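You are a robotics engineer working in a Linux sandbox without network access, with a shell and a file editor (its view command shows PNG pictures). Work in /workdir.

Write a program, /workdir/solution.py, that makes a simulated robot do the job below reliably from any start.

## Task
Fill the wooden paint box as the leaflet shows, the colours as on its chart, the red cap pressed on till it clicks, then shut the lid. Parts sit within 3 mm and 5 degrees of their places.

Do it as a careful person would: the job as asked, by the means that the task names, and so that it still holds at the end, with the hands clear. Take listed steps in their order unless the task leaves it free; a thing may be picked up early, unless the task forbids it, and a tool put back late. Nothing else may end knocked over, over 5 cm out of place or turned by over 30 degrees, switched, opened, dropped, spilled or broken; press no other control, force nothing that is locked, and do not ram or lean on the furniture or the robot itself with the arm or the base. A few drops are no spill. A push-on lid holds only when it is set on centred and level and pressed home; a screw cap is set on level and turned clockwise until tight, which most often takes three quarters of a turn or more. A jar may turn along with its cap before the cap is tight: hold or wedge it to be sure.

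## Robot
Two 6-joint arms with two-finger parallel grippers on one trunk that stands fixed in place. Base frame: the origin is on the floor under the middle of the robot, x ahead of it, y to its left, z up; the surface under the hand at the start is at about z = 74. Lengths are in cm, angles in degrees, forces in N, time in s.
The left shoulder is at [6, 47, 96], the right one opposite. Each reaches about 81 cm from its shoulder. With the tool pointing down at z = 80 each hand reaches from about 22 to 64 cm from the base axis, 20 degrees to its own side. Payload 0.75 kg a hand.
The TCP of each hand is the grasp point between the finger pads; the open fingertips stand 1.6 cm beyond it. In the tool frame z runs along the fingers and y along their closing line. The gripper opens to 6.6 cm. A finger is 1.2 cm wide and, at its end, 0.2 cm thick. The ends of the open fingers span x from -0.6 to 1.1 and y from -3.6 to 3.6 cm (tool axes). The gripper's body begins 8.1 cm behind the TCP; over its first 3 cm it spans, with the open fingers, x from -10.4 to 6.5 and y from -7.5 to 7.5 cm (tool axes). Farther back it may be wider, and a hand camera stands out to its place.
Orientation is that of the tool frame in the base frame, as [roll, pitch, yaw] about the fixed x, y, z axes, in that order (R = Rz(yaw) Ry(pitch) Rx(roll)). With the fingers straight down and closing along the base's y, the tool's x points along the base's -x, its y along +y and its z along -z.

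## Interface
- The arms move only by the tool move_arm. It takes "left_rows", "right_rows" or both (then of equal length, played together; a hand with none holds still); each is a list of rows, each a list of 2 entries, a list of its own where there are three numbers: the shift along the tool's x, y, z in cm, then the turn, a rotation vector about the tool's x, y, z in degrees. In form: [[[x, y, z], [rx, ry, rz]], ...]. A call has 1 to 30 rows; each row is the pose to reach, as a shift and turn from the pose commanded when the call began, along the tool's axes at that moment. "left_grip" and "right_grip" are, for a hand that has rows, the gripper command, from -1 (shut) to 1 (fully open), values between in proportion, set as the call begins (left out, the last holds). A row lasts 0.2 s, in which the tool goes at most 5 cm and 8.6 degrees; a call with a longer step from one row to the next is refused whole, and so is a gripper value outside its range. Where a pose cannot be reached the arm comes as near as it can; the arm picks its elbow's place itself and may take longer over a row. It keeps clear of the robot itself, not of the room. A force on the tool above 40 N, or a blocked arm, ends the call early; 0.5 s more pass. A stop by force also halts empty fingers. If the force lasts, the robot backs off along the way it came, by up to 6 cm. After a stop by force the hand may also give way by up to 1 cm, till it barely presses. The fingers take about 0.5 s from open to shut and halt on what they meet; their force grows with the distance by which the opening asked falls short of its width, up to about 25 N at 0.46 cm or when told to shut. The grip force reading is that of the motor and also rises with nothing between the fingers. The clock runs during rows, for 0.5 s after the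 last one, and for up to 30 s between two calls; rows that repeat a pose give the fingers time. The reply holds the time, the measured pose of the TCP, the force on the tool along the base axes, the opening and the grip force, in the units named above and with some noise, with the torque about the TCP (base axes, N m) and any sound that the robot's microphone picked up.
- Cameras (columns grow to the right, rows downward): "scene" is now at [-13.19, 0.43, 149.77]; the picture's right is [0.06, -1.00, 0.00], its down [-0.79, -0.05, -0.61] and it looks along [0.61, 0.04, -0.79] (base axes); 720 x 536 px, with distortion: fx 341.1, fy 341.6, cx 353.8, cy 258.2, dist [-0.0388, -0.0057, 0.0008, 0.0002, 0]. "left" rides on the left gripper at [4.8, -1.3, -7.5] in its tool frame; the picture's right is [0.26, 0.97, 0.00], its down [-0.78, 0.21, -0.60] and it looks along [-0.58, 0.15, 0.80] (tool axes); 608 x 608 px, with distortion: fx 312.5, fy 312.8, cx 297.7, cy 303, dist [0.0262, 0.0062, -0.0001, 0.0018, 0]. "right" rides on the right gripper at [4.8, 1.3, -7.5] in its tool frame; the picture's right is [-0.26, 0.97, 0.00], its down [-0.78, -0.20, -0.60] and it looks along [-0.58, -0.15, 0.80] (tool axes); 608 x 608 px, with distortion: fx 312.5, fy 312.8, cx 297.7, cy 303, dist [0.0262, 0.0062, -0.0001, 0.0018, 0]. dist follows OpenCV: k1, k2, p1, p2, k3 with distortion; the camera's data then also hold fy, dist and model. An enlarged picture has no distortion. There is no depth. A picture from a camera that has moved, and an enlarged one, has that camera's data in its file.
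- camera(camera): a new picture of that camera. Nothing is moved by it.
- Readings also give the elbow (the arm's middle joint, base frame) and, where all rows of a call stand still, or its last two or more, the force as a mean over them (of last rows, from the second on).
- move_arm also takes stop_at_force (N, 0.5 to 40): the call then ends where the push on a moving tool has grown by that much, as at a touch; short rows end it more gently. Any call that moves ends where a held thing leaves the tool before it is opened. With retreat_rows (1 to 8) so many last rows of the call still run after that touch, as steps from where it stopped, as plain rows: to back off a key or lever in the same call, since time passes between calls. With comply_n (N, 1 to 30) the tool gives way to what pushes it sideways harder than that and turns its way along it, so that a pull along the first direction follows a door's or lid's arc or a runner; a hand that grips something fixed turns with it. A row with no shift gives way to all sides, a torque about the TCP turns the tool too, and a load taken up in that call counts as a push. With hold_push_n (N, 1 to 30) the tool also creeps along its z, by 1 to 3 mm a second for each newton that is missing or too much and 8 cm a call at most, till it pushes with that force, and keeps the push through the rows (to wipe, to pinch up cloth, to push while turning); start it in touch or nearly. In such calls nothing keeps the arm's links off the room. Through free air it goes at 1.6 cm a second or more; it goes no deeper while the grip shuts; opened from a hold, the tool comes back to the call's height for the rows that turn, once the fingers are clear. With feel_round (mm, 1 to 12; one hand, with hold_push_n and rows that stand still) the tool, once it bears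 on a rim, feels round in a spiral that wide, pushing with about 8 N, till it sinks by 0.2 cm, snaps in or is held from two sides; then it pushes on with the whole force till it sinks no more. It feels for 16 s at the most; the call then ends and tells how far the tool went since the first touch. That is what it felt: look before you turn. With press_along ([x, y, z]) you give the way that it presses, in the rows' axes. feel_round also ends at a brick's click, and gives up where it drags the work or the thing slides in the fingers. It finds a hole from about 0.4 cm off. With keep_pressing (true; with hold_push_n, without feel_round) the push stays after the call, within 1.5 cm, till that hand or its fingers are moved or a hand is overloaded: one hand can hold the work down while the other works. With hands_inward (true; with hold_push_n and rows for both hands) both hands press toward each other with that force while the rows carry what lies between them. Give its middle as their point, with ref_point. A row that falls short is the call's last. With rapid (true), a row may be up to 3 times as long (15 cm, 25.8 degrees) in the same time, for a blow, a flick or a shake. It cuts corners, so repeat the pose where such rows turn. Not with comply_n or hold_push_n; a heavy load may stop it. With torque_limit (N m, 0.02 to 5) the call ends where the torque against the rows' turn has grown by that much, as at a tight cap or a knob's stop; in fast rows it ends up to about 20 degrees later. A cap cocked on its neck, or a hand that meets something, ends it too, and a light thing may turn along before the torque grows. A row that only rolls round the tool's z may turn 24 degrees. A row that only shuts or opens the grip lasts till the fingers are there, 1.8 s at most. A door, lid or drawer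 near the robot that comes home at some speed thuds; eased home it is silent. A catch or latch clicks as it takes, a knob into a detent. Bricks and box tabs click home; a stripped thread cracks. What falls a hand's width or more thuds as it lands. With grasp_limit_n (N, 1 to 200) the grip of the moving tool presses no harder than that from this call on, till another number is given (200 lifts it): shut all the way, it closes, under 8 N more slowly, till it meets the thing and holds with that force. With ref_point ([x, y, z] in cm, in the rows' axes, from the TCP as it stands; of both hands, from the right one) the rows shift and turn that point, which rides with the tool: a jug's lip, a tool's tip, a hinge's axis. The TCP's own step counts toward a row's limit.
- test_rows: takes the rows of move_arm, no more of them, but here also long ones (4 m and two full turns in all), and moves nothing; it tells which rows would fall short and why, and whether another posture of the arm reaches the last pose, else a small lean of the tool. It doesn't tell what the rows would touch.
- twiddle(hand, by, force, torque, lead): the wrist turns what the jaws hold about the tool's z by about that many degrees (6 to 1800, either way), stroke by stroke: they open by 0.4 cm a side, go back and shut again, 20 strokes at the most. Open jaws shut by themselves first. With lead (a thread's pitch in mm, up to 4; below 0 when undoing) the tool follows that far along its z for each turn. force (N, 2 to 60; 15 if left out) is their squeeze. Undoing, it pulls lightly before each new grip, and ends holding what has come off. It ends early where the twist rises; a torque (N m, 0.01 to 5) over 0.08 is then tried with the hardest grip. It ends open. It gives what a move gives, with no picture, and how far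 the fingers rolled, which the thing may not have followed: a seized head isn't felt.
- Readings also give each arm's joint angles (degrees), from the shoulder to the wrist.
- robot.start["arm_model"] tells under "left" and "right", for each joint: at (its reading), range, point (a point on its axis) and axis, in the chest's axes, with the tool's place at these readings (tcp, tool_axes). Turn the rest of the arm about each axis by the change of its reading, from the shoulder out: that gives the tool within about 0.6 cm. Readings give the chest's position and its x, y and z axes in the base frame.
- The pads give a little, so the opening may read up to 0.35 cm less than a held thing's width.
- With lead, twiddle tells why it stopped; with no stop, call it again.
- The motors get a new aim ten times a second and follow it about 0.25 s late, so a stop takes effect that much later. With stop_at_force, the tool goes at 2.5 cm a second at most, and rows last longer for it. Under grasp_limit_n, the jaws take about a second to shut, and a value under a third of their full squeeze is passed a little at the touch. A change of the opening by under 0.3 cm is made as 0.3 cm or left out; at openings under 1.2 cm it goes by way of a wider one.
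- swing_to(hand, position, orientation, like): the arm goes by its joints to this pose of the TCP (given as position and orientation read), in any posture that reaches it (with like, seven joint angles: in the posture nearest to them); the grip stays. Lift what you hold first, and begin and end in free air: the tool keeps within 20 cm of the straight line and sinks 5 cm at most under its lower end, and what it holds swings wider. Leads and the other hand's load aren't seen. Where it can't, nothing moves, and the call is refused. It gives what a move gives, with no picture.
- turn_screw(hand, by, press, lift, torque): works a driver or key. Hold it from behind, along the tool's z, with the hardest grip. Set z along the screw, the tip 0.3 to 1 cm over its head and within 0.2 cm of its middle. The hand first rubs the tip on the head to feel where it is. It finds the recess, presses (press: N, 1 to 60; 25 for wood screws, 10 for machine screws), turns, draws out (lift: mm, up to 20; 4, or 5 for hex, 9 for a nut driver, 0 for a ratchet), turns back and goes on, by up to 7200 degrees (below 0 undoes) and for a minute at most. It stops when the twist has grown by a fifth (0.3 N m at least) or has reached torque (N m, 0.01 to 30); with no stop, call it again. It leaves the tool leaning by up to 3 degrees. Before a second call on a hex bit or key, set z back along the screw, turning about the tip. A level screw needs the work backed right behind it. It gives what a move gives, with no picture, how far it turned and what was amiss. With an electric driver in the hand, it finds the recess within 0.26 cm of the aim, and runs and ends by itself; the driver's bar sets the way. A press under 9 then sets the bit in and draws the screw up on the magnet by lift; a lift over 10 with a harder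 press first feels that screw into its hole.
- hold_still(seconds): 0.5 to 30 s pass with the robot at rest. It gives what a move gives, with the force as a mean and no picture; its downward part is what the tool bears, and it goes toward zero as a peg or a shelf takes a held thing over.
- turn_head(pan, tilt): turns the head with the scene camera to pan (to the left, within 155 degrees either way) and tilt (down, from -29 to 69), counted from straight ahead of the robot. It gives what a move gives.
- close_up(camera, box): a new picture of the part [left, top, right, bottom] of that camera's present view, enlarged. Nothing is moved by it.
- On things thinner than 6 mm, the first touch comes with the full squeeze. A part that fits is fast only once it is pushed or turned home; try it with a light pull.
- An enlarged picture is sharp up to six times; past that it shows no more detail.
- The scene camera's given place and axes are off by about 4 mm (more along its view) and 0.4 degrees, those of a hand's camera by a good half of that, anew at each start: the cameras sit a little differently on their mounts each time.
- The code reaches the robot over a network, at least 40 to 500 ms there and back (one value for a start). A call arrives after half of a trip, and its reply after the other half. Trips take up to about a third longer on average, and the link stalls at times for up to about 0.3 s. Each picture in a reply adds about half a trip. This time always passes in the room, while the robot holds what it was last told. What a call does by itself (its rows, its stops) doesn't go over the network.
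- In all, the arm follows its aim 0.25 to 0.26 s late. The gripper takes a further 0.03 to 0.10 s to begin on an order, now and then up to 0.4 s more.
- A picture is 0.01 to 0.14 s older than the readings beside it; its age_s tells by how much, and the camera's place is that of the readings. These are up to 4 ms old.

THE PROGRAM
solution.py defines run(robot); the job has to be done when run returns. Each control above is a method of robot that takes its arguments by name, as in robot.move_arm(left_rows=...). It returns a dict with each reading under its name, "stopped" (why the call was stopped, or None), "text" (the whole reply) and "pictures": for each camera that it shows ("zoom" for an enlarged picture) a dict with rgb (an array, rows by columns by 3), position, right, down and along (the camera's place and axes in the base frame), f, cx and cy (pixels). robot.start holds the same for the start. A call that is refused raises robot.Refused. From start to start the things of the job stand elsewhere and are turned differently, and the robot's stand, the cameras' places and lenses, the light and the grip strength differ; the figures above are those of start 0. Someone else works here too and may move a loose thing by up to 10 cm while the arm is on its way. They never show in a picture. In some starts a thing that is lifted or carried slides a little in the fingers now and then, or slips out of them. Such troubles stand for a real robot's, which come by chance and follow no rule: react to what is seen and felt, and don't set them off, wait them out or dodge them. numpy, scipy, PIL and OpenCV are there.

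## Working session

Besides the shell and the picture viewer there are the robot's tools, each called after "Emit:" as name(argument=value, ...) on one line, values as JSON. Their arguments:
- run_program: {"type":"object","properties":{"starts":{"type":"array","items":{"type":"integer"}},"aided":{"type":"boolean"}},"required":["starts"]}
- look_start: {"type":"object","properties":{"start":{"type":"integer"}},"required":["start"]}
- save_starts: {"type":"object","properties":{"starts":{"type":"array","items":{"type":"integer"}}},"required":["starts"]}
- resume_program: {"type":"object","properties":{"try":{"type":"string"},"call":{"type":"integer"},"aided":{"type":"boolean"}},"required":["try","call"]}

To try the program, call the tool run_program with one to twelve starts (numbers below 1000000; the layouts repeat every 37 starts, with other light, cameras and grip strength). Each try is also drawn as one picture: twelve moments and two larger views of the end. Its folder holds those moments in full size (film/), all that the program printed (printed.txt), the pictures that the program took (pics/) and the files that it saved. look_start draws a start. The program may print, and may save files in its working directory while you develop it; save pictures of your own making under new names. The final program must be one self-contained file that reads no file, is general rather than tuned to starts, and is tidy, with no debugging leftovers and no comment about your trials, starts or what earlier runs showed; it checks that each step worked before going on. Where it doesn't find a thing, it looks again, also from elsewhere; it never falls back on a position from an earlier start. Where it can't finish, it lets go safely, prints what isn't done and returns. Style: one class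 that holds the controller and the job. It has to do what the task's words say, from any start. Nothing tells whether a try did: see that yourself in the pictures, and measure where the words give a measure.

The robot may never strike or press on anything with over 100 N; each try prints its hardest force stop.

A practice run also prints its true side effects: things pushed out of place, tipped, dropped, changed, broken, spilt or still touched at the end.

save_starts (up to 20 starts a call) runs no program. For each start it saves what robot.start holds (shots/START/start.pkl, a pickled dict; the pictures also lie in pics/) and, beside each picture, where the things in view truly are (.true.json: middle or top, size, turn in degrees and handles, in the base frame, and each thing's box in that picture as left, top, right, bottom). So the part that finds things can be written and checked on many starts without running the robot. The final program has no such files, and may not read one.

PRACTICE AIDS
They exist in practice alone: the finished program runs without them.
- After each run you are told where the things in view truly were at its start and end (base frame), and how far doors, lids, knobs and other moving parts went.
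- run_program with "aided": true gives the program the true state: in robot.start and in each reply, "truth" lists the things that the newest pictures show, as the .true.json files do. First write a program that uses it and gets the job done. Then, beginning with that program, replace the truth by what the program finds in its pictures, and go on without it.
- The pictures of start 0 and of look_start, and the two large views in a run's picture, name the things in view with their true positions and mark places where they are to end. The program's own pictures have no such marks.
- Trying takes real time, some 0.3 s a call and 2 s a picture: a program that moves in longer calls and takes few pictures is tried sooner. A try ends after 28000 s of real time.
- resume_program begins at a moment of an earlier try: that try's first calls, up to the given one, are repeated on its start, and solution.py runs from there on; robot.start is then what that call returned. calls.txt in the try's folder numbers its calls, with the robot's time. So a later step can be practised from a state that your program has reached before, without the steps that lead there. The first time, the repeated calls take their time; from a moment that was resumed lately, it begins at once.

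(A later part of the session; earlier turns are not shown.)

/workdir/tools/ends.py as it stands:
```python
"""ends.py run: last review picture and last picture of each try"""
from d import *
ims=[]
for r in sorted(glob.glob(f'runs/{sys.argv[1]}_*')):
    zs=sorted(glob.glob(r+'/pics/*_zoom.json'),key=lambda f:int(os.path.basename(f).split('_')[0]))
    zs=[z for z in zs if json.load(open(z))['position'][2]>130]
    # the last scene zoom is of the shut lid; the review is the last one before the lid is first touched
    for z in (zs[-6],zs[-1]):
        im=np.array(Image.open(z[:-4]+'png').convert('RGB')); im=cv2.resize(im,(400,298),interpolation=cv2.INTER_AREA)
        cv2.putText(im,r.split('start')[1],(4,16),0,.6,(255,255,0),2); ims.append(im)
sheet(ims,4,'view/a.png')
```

Emit:
run_program(starts=[1022,1011,1012,1013,1015,1018])

```text
start 1022: the program ran to its end; ended at 1520 s after 771 calls; force stops 0; side effects: none; picture: runs/043_start1022/film.png
truly, at the start (base frame, cm): wooden paint box middle [49.1, -6.3, 74.8], turned -73.0 degrees; yellow paint pan middle [32.2, 16.2, 75.2], turned -92.0 degrees; orange paint pan middle [45.8, 22.1, 75.2], turned 159.0 degrees; red paint pan middle [46.0, 16.2, 75.2], turned -88.0 degrees; pink paint pan middle [32.2, 22.0, 75.2], turned -93.0 degrees; purple paint pan middle [46.0, 27.8, 75.2], turned -95.0 degrees; blue paint pan middle [44.6, 34.5, 74.8], turned -70.0 degrees; teal paint pan middle [30.7, 34.1, 74.8], turned -3.0 degrees; green paint pan middle [39.1, 16.2, 75.2], turned -90.0 degrees; beige paint pan middle [52.9, 16.2, 75.2], turned -86.0 degrees; brown paint pan middle [52.8, 28.8, 75.2], turned -12.0 degrees; grey paint pan middle [38.8, 26.5, 75.2], turned 134.0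 degrees; black paint pan middle [26.2, 29.1, 74.8], turned -7.0 degrees; mixing dish middle [43.5, -40.5, 75.6], turned 101.0 degrees; lifting pad middle [25.7, -31.0, 75.3], turned -171.0 degrees; water pot middle [35.1, -44.9, 75.5], turned -146.0 degrees
truly, at the end (base frame, cm): wooden paint box middle [38.0, -1.8, 74.8], turned -93.0 degrees; yellow paint pan middle [43.0, 9.3, 75.7], turned 87.0 degrees; orange paint pan middle [42.9, 6.4, 75.7], turned -93.0 degrees; red paint pan middle [42.7, 3.5, 75.7], turned -93.0 degrees; pink paint pan middle [42.5, 0.6, 75.7], turned 87.0 degrees; purple paint pan middle [42.4, -2.3, 75.7], turned -93.0 degrees; blue paint pan middle [42.3, -5.2, 75.7], turned 87.0 degrees; teal paint pan middle [37.7, 9.6, 75.7], turned 87.0 degrees; green paint pan middle [37.5, 6.7, 75.7], turned 87.0 degrees; beige paint pan middle [37.4, 3.8, 75.7], turned -94.0 degrees; brown paint pan middle [37.3, 0.8, 75.7], turned -93.0 degrees; grey paint pan middle [37.1, -2.0, 75.7], turned -94.0 degrees; black paint pan middle [37.0, -4.9, 75.7], turned 86.0 degrees; mixing dish middle [41.9, -11.1, 75.7], turned 86.0 degrees; water pot cap middle [36.7, -8.8, 76.7], turned 145.0 degrees; blue sieve middle [53.5, -62.7, 75.5], turned -120.0 degrees
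Trying again: the dish seems hard to get at.
Trying again: no hold was found for the dish.
Trying again: no hold was found for the dish.
Trying again: no hold was found for the dish.
The paint box is filled and shut.

start 1011: the program ran to its end; ended at 1204 s after 763 calls; force stops 0; side effects: none; picture: runs/043_start1011/film.png
truly, at the start (base frame, cm): wooden paint box middle [57.7, -1.9, 74.8], turned 173.0 degrees; yellow paint pan middle [43.1, 20.4, 75.2], turned -91.0 degrees; orange paint pan middle [63.7, 26.6, 75.2], turned -89.0 degrees; red paint pan middle [56.9, 20.6, 75.2], turned -87.0 degrees; pink paint pan middle [41.9, 26.0, 75.2], turned 170.0 degrees; purple paint pan middle [56.7, 32.2, 75.2], turned -94.0 degrees; blue paint pan middle [59.0, 39.4, 74.8], turned 6.0 degrees; teal paint pan middle [65.6, 34.1, 75.2], turned 169.0 degrees; green paint pan middle [50.0, 20.5, 75.2], turned -89.0 degrees; beige paint pan middle [63.8, 20.8, 75.2], turned -85.0 degrees; brown paint pan middle [49.8, 32.1, 75.2], turned -88.0 degrees; grey paint pan middle [56.8, 26.4, 75.2], turned -82.0 degrees; black paint pan middle [42.9, 32.0, 75.2], turned -93.0 degrees; mixing dish middle [51.0, -28.0, 75.6], turned 99.0 degrees; lifting pad middle [57.3, -43.8, 74.9], turned -30.0 degrees; water pot middle [58.3, -36.1, 75.8], turned -115.0 degrees
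truly, at the end (base frame, cm): wooden paint box middle [43.6, 2.6, 74.8], turned -95.0 degrees; yellow paint pan middle [49.0, 13.4, 75.7], turned 85.0 degrees; orange paint pan middle [48.7, 10.5, 75.7], turned -95.0 degrees; red paint pan middle [48.5, 7.6, 75.7], turned -95.0 degrees; pink paint pan middle [48.2, 4.8, 75.7], turned -95.0 degrees; purple paint pan middle [48.0, 1.9, 75.7], turned -96.0 degrees; blue paint pan middle [47.7, -1.0, 75.7], turned -95.0 degrees; teal paint pan middle [43.7, 13.9, 75.7], turned 85.0 degrees; green paint pan middle [43.4, 11.1, 75.7], turned -95.0 degrees; beige paint pan middle [43.2, 8.2, 75.7], turned -95.0 degrees; brown paint pan middle [42.9, 5.2, 75.7], turned -95.0 degrees; grey paint pan middle [42.7, 2.4, 75.7], turned -95.0 degrees; black paint pan middle [42.4, -0.5, 75.7], turned 85.0 degrees; mixing dish middle [47.2, -6.9, 75.7], turned -95.0 degrees; water pot cap middle [42.1, -4.3, 76.7], turned -87.0 degrees
The paint box is filled and shut.

start 1012: the program ran to its end; ended at 1279 s after 774 calls; force stops 0; side effects: none; picture: runs/043_start1012/film.png
truly, at the start (base frame, cm): wooden paint box middle [57.2, -4.8, 74.8], turned -88.0 degrees; yellow paint pan middle [41.8, 15.4, 75.2], turned -91.0 degrees; orange paint pan middle [67.7, 34.2, 74.8], turned 135.0 degrees; red paint pan middle [55.6, 15.5, 75.2], turned -87.0 degrees; pink paint pan middle [41.8, 22.9, 75.2], turned 124.0 degrees; purple paint pan middle [55.5, 27.1, 75.2], turned -95.0 degrees; blue paint pan middle [62.4, 27.1, 75.2], turned -86.0 degrees; teal paint pan middle [49.6, 20.4, 75.2], turned 160.0 degrees; green paint pan middle [48.7, 15.4, 75.2], turned -89.0 degrees; beige paint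 pan middle [62.5, 15.5, 75.2], turned -85.0 degrees; brown paint pan middle [42.7, 28.4, 75.2], turned 8.0 degrees; grey paint pan middle [48.1, 26.9, 75.2], turned -150.0 degrees; black paint pan middle [47.9, 34.4, 74.8], turned 162.0 degrees; mixing dish middle [56.0, -40.5, 75.6], turned -92.0 degrees; lifting pad middle [38.7, -41.2, 75.7], turned 76.0 degrees; water pot middle [43.9, -33.9, 75.8], turned -104.0 degrees
truly, at the end (base frame, cm): wooden paint box middle [43.2, -2.1, 74.8], turned -95.0 degrees; yellow paint pan middle [48.4, 8.8, 75.7], turned 85.0 degrees; orange paint pan middle [48.2, 5.8, 75.7], turned 85.0 degrees; red paint pan middle [47.9, 3.0, 75.7], turned -95.0 degrees; pink paint pan middle [47.7, 0.1, 75.7], turned -95.0 degrees; purple paint pan middle [47.5, -2.8, 75.7], turned -95.0 degrees; blue paint pan middle [47.3, -5.7, 75.7], turned -94.0 degrees; teal paint pan middle [43.2, 9.2, 75.7], turned -94.0 degrees; green paint pan middle [42.9, 6.3, 75.7], turned -95.0 degrees; beige paint pan middle [42.7, 3.4, 75.7], turned -95.0 degrees; brown paint pan middle [42.4, 0.6, 75.7], turned 85.0 degrees; grey paint pan middle [42.2, -2.3, 75.7], turned -95.0 degrees; black paint pan middle [42.0, -5.2, 75.7], turned -95.0 degrees; travel brush middle [38.0, 2.9, 75.5], turned 175.0 degrees; sundries board middle [52.6, -34.0, 74.8], turned -90.0 degrees
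Trying again: the yellow has moved.
The paint box is filled and shut.

start 1013: the program ran to its end; ended at 1551 s after 743 calls; force stops 0; side effects: none; picture: runs/043_start1013/film.png
truly, at the start (base frame, cm): wooden paint box middle [50.9, 3.3, 74.8], turned 58.0 degrees; yellow paint pan middle [29.2, 26.0, 75.2], turned -91.0 degrees; orange paint pan middle [57.7, 43.6, 74.8], turned -179.0 degrees; red paint pan middle [43.0, 26.0, 75.2], turned -87.0 degrees; pink paint pan middle [32.6, 30.7, 75.2], turned 35.0 degrees; purple paint pan middle [42.9, 37.6, 75.2], turned -95.0 degrees; blue paint pan middle [45.3, 31.9, 75.2], turned -16.0 degrees; teal paint pan middle [38.8, 43.9, 74.8], turned 84.0 degrees; green paint pan middle [36.1, 26.0, 75.2], turned -89.0 degrees; beige paint pan middle [49.9, 26.1, 75.2], turned -85.0 degrees; brown paint pan middle [36.0, 37.6, 75.2], turned -89.0 degrees; grey paint pan middle [40.0, 31.8, 75.2], turned -158.0 degrees; black paint pan middle [29.1, 36.7, 75.2], turned -119.0 degrees; mixing dish middle [38.6, -22.1, 75.6], turned 0.0 degrees; lifting pad middle [51.8, -35.4, 75.4], turned 55.0 degrees; water pot middle [44.9, -38.0, 75.0], turned 136.0 degrees
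truly, at the end (base frame, cm): wooden paint box middle [39.0, 2.7, 74.8], turned -94.0 degrees; yellow paint pan middle [44.3, 13.6, 75.7], turned 86.0 degrees; orange paint pan middle [44.1, 10.7, 75.7], turned -94.0 degrees; red paint pan middle [43.9, 7.8, 75.7], turned 86.0 degrees; pink paint pan middle [43.7, 4.9, 75.7], turned 86.0 degrees; purple paint pan middle [43.4, 2.1, 75.7], turned 86.0 degrees; blue paint pan middle [43.2, -0.8, 75.7], turned 86.0 degrees; teal paint pan middle [39.0, 14.0, 75.7], turned -94.0 degrees; green paint pan middle [38.7, 11.2, 75.7], turned 86.0 degrees; beige paint pan middle [38.6, 8.2, 75.7], turned -94.0 degrees; brown paint pan middle [38.3, 5.3, 75.7], turned 86.0 degrees; grey paint pan middle [38.1, 2.4, 75.7], turned -94.0 degrees; black paint pan middle [37.9, -0.5, 75.7], turned -94.0 degrees; mixing dish middle [42.8, -6.7, 75.7], turned 86.0 degrees; water pot cap middle [37.6, -4.2, 76.7], turned 146.0 degrees; red sieve middle [53.5, -63.5, 75.5], turned -69.0 degrees
Trying again: the dish seems hard to get at.
Trying again: no hold was found for the dish.
Trying again: no hold was found for the dish.
Trying again: no hold was found for the dish.
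Trying again: no hold was found for the dish.
The paint box is filled and shut.

start 1015: the program ran to its end; ended at 1263 s after 785 calls; force stops 0; side effects: none; picture: runs/043_start1015/film.png
truly, at the start (base frame, cm): wooden paint box middle [58.3, -2.2, 74.8], turned 6.0 degrees; yellow paint pan middle [42.2, 21.2, 75.2], turned -92.0 degrees; orange paint pan middle [63.1, 39.4, 74.8], turned -85.0 degrees; red paint pan middle [56.0, 21.2, 75.2], turned -88.0 degrees; pink paint pan middle [55.2, 32.9, 75.2], turned -96.0 degrees; purple paint pan middle [48.3, 32.4, 75.2], turned 100.0 degrees; blue paint pan middle [62.8, 32.8, 75.2], turned -86.0 degrees; teal paint pan middle [39.0, 39.5, 74.8], turned 35.0 degrees; green paint pan middle [49.1, 21.2, 75.2], turned -90.0 degrees; beige paint pan middle [62.9, 21.2, 75.2], turned -86.0 degrees; brown paint pan middle [53.8, 39.3, 74.8], turned 155.0 degrees; grey paint pan middle [60.4, 26.3, 75.2], turned -127.0 degrees; black paint pan middle [45.1, 25.8, 75.2], turned -174.0 degrees; mixing dish middle [41.6, -39.5, 75.4], turned -89.0 degrees; lifting pad middle [49.8, -31.0, 75.7], turned 5.0 degrees; water pot middle [43.9, -23.7, 75.8], turned -3.0 degrees
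truly, at the end (base frame, cm): wooden paint box middle [43.0, 1.1, 74.8], turned -96.0 degrees; yellow paint pan middle [48.5, 11.9, 75.7], turned 84.0 degrees; orange paint pan middle [48.2, 9.0, 75.7], turned -96.0 degrees; red paint pan middle [47.9, 6.1, 75.7], turned -96.0 degrees; pink paint pan middle [47.6, 3.2, 75.7], turned -96.0 degrees; purple paint pan middle [47.3, 0.3, 75.7], turned 84.0 degrees; blue paint pan middle [47.0, -2.6, 75.7], turned -96.0 degrees; teal paint pan middle [43.3, 12.4, 75.7], turned 84.0 degrees; green paint pan middle [43.0, 9.5, 75.7], turned -96.0 degrees; beige paint pan middle [42.7, 6.6, 75.7], turned -96.0 degrees; brown paint pan middle [42.4, 3.7, 75.7], turned 84.0 degrees; grey paint pan middle [42.1, 0.8, 75.7], turned 84.0 degrees; black paint pan middle [41.8, -2.0, 75.7], turned -96.0 degrees; mixing dish middle [46.5, -8.4, 75.7], turned -96.0 degrees; water pot cap middle [41.4, -5.8, 76.7], turned 37.0 degrees; blue sieve middle [63.5, -57.7, 75.5], turned -120.0 degrees
The paint box is filled and shut.

start 1018: the program ran to its end; ended at 1128 s after 720 calls; force stops 0; side effects: none; picture: runs/043_start1018/film.png
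truly, at the start (base frame, cm): wooden paint box middle [38.0, -6.8, 74.8], turned -108.0 degrees; yellow paint pan middle [30.3, 15.4, 75.2], turned -92.0 degrees; orange paint pan middle [43.4, 26.9, 75.2], turned -1.0 degrees; red paint pan middle [44.1, 15.4, 75.2], turned -88.0 degrees; pink paint pan middle [30.3, 21.2, 75.2], turned -93.0 degrees; purple paint pan middle [56.9, 34.0, 74.8], turned -77.0 degrees; blue paint pan middle [38.0, 25.6, 75.2], turned 9.0 degrees; teal paint pan middle [30.9, 34.3, 74.8], turned -58.0 degrees; green paint pan middle [37.2, 15.4, 75.2], turned -90.0 degrees; beige paint pan middle [51.0, 15.4, 75.2], turned -86.0 degrees; brown paint pan middle [49.2, 33.5, 74.8], turned -94.0 degrees; grey paint pan middle [44.1, 21.2, 75.2], turned -83.0 degrees; black paint pan middle [30.3, 27.0, 75.2], turned -94.0 degrees; mixing dish middle [40.0, -30.0, 75.6], turned -90.0 degrees; lifting pad middle [33.1, -48.0, 74.9], turned -168.0 degrees; water pot middle [54.2, -48.2, 75.0], turned 136.0 degrees
truly, at the end (base frame, cm): wooden paint box middle [39.3, -2.9, 74.8], turned -95.0 degrees; yellow paint pan middle [44.6, 8.0, 75.7], turned 85.0 degrees; orange paint pan middle [44.4, 5.1, 75.7], turned -95.0 degrees; red paint pan middle [44.1, 2.2, 75.7], turned -95.0 degrees; pink paint pan middle [43.9, -0.7, 75.7], turned 85.0 degrees; blue paint pan middle [43.4, -6.5, 75.7], turned 86.0 degrees; teal paint pan middle [39.3, 8.4, 75.7], turned 85.0 degrees; green paint pan middle [39.0, 5.5, 75.7], turned -95.0 degrees; brown paint pan middle [38.6, -0.3, 75.7], turned -95.0 degrees; grey paint pan middle [38.3, -3.1, 75.7], turned -95.0 degrees; black paint pan middle [38.1, -6.1, 75.7], turned 85.0 degrees;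 blue sieve middle [53.5, -62.7, 75.5], turned -120.0 degrees; sundries board middle [42.7, -34.0, 74.8], turned -90.0 degrees; red sieve middle [53.5, -73.5, 75.5], turned -69.0 degrees
The paint box is filled and shut.
```

```bash
cd /workdir && python3 tools/ends.py 043 && for s in 1022 1013 1012; do echo == $s; grep -E "ERR|STOP|SOUND|PLAN (dish|pad)|goal|got|edge|TEXT" runs/043_start$s/log.txt | cut -c1-170; done
```

```text
== 1022
 138.9 #62 goal box [39.5 -9.4] -95 12 16.4
 138.9 #62 goal box [39.5 -6.6] -95 12 12.6
 138.9 #62 goal box [39.5 -3.5] -95 12 7.5
 138.9 #62 goal box [39.5 -7.6] -110 12 20.1
 138.9 #62 goal box [39.5 -4.7] -110 12 16.1
 138.9 #62 goal box [39.5 -6.9] -125 12 23.1
 138.9 #62 goal box [39.5 -4.8] -125 11.8 18.4
 212.6 #82 got box [38.98 -3.27 75.7 ] [ -0.   -0.  -94.3] [39.5  -3.52 75.7 ] [ -0.  -0. -95.]
 985.8 #541 PLAN pad right az 0 lean -0 cost 0.8 stage None
 994.7 #544 PLAN pad right az 0 lean 45 cost 10.0 stage None
1038.0 #569 edge pad rival 0.42
1038.0 #569 PLAN dish right az 0 lean -7 cost 0.9 stage None
1050.7 #573 ERR dish the dish seems hard to get at
1057.4 #576 PLAN dish right az 0 lean -7 cost 1.0 stage None
1067.7 #579 goal box [39.5 -9.4] -95 12 614.5
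1067.7 #579 goal box [39.5 -6.6] -95 12 614.4
1067.7 #579 goal box [39.5 -3.5] -95 12 614.5
1067.7 #579 goal box [39.5 -7.6] -110 12 615.3
1067.7 #579 goal box [39.5 -4.7] -110 12 615.4
1067.7 #579 goal box [39.5 -6.9] -125 12 616.6
1067.7 #579 goal box [39.5 -4.8] -125 11.8 616.2
1067.7 #579 PLAN dish left az 0 lean -45 cost inf stage None
1067.7 #579 ERR dish no hold was found for the dish
1101.6 #582 PLAN dish right az 0 lean -7 cost 2.1 stage None
1111.3 #585 goal box [39.5 -9.4] -95 12 615.0
1111.3 #585 goal box [39.5 -6.6] -95 12 614.9
1111.3 #585 goal box [39.5 -3.5] -95 12 614.6
1111.3 #585 goal box [39.5 -7.6] -110 12 616.7
1111.3 #585 goal box [39.5 -4.7] -110 12 615.9
1111.3 #585 goal box [39.5 -6.9] -125 12 621.1
1111.3 #585 goal box [39.5 -4.8] -125 11.8 618.4
1111.3 #585 PLAN dish left az 0 lean -45 cost inf stage None
1111.3 #585 ERR dish no hold was found for the dish
1141.9 #588 PLAN dish right az 0 lean -7 cost 1.5 stage None
1151.8 #591 goal box [39.5 -9.4] -95 12 615.8
1151.8 #591 goal box [39.5 -6.6] -95 12 614.6
1151.8 #591 goal box [39.5 -3.5] -95 12 614.8
1151.8 #591 goal box [39.5 -7.6] -110 12 617.6
1151.8 #591 goal box [39.5 -4.7] -110 12 618.1
1151.8 #591 goal box [39.5 -6.9] -125 12 622.2
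1151.8 #591 goal box [39.5 -4.8] -125 11.8 631.3
1151.8 #591 PLAN dish left az 0 lean -45 cost inf stage None
1151.8 #591 ERR dish no hold was found for the dish
1184.3 #594 PLAN dish right az 0 lean -7 cost 1.3 stage None
1236.7 #625 edge pad rival 0.65
1283.3 #648 SOUND heard: snap
1410.2 #727 edge pad rival 0.67
== 1013
 146.6 #62 goal box [39.5  2. ] -95 12 6.2
 146.6 #62 goal box [39.5  4.5] -95 12 6.2
 146.6 #62 goal box [39.5  7.2] -95 12 9.4
 146.6 #62 goal box [39.5  3.8] -110 12 9.3
 146.6 #62 goal box [39.5  6.1] -110 12 9.6
 146.6 #62 goal box [39.5  4.6] -125 12 16.7
 209.8 #69 got box [42.79  4.88 75.7 ] [ 0.   0.  49.5] [39.5   2.01 75.7 ] [ -0.  -0. -95.]
 270.0 #98 got box [39.75  2.12 75.7 ] [ -0.   -0.  -93.9] [39.5   2.01 75.7 ] [ -0.  -0. -95.]
 981.2 #506 PLAN pad right az 180 lean -0 cost 0.2 stage None
1028.2 #534 edge pad rival 0.74
1028.2 #534 PLAN dish right az 0 lean -7 cost 1.7 stage None
1035.4 #537 ERR dish the dish seems hard to get at
1042.0 #540 PLAN dish right az 0 lean -7 cost 1.8 stage None
1052.7 #543 goal box [39.5  2. ] -95 12 615.1
1052.7 #543 goal box [39.5  4.5] -95 12 615.8
1052.7 #543 goal box [39.5  7.2] -95 12 617.5
1052.7 #543 goal box [39.5  3.8] -110 12 618.4
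1052.7 #543 goal box [39.5  6.1] -110 12 619.2
1052.7 #543 goal box [39.5  4.6] -125 12 623.6
1052.7 #543 PLAN dish left az 0 lean -45 cost inf stage None
1052.7 #543 ERR dish no hold was found for the dish
1078.5 #546 PLAN dish right az 0 lean -7 cost 3.5 stage None
1089.1 #549 goal box [39.5  2. ] -95 12 615.5
1089.1 #549 goal box [39.5  4.5] -95 12 616.7
1089.1 #549 goal box [39.5  7.2] -95 12 617.6
1089.1 #549 goal box [39.5  3.8] -110 12 619.9
1089.1 #549 goal box [39.5  6.1] -110 12 620.3
1089.1 #549 goal box [39.5  4.6] -125 12 631.5
1089.1 #549 PLAN dish left az 0 lean -45 cost inf stage None
1089.1 #549 ERR dish no hold was found for the dish
1118.5 #552 PLAN dish right az 0 lean -7 cost 2.7 stage None
1133.3 #556 goal box [39.5  2. ] -95 12 617.1
1133.3 #556 goal box [39.5  4.5] -95 12 616.5
1133.3 #556 goal box [39.5  7.2] -95 12 618.9
1133.3 #556 goal box [39.5  3.8] -110 12 622.7
1133.3 #556 goal box [39.5  6.1] -110 12 622.2
1133.3 #556 goal box [39.5  4.6] -125 12 628.1
1133.3 #556 PLAN dish left az 0 lean -45 cost inf stage None
1133.3 #556 ERR dish no hold was found for the dish
1165.4 #560 PLAN dish right az 180 lean 7 cost 6.1 stage None
1176.2 #563 goal box [39.5  2. ] -95 12 615.6
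1176.2 #563 goal box [39.5  4.5] -95 12 623.1
1176.2 #563 goal box [39.5  7.2] -95 12 623.7
1176.2 #563 goal box [39.5  3.8] -110 12 621.3
1176.2 #563 goal box [39.5  6.1] -110 12 623.1
1176.2 #563 goal box [39.5  4.6] -125 12 625.4
1176.2 #563 PLAN dish left az 0 lean -45 cost inf stage None
1176.2 #563 ERR dish no hold was found for the dish
1202.8 #566 PLAN dish right az 0 lean -7 cost 5.2 stage None
1264.4 #599 edge pad rival 0.78
1315.9 #624 SOUND heard: snap
1444.3 #700 edge pad rival 0.79
== 1012
 108.8 #61 goal box [44.3 -9.1] -95 12 38.4
 108.8 #61 goal box [44.3 -6.2] -95 12 43.8
 108.8 #61 goal box [44.3 -3.2] -95 12 30.2
 108.8 #61 goal box [44.3 -7.3] -110 12 45.8
 108.8 #61 goal box [44.3 -4.3] -110 11.9 44.4
 108.8 #61 goal box [44.3 -6.5] -125 12 52.0
 108.8 #61 goal box [44.3 -4.4] -125 12 53.5
 178.0 #82 got box [43.76 -2.85 75.7 ] [ -0.   -0.  -93.6] [44.33 -3.18 75.7 ] [ -0.  -0. -95.]
 221.9 #97 ERR yellow the yellow has moved
 927.7 #573 PLAN pad right az 90 lean -7 cost 0.3 stage None
 972.9 #603 edge pad rival 0.58
 988.9 #607 edge pad rival 0.94
 988.9 #607 PLAN dish right az 0 lean -7 cost 2.2 stage None
1043.2 #638 edge pad rival 0.78
1086.7 #664 SOUND heard: snap
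1189.2 #734 edge pad rival 0.75
```

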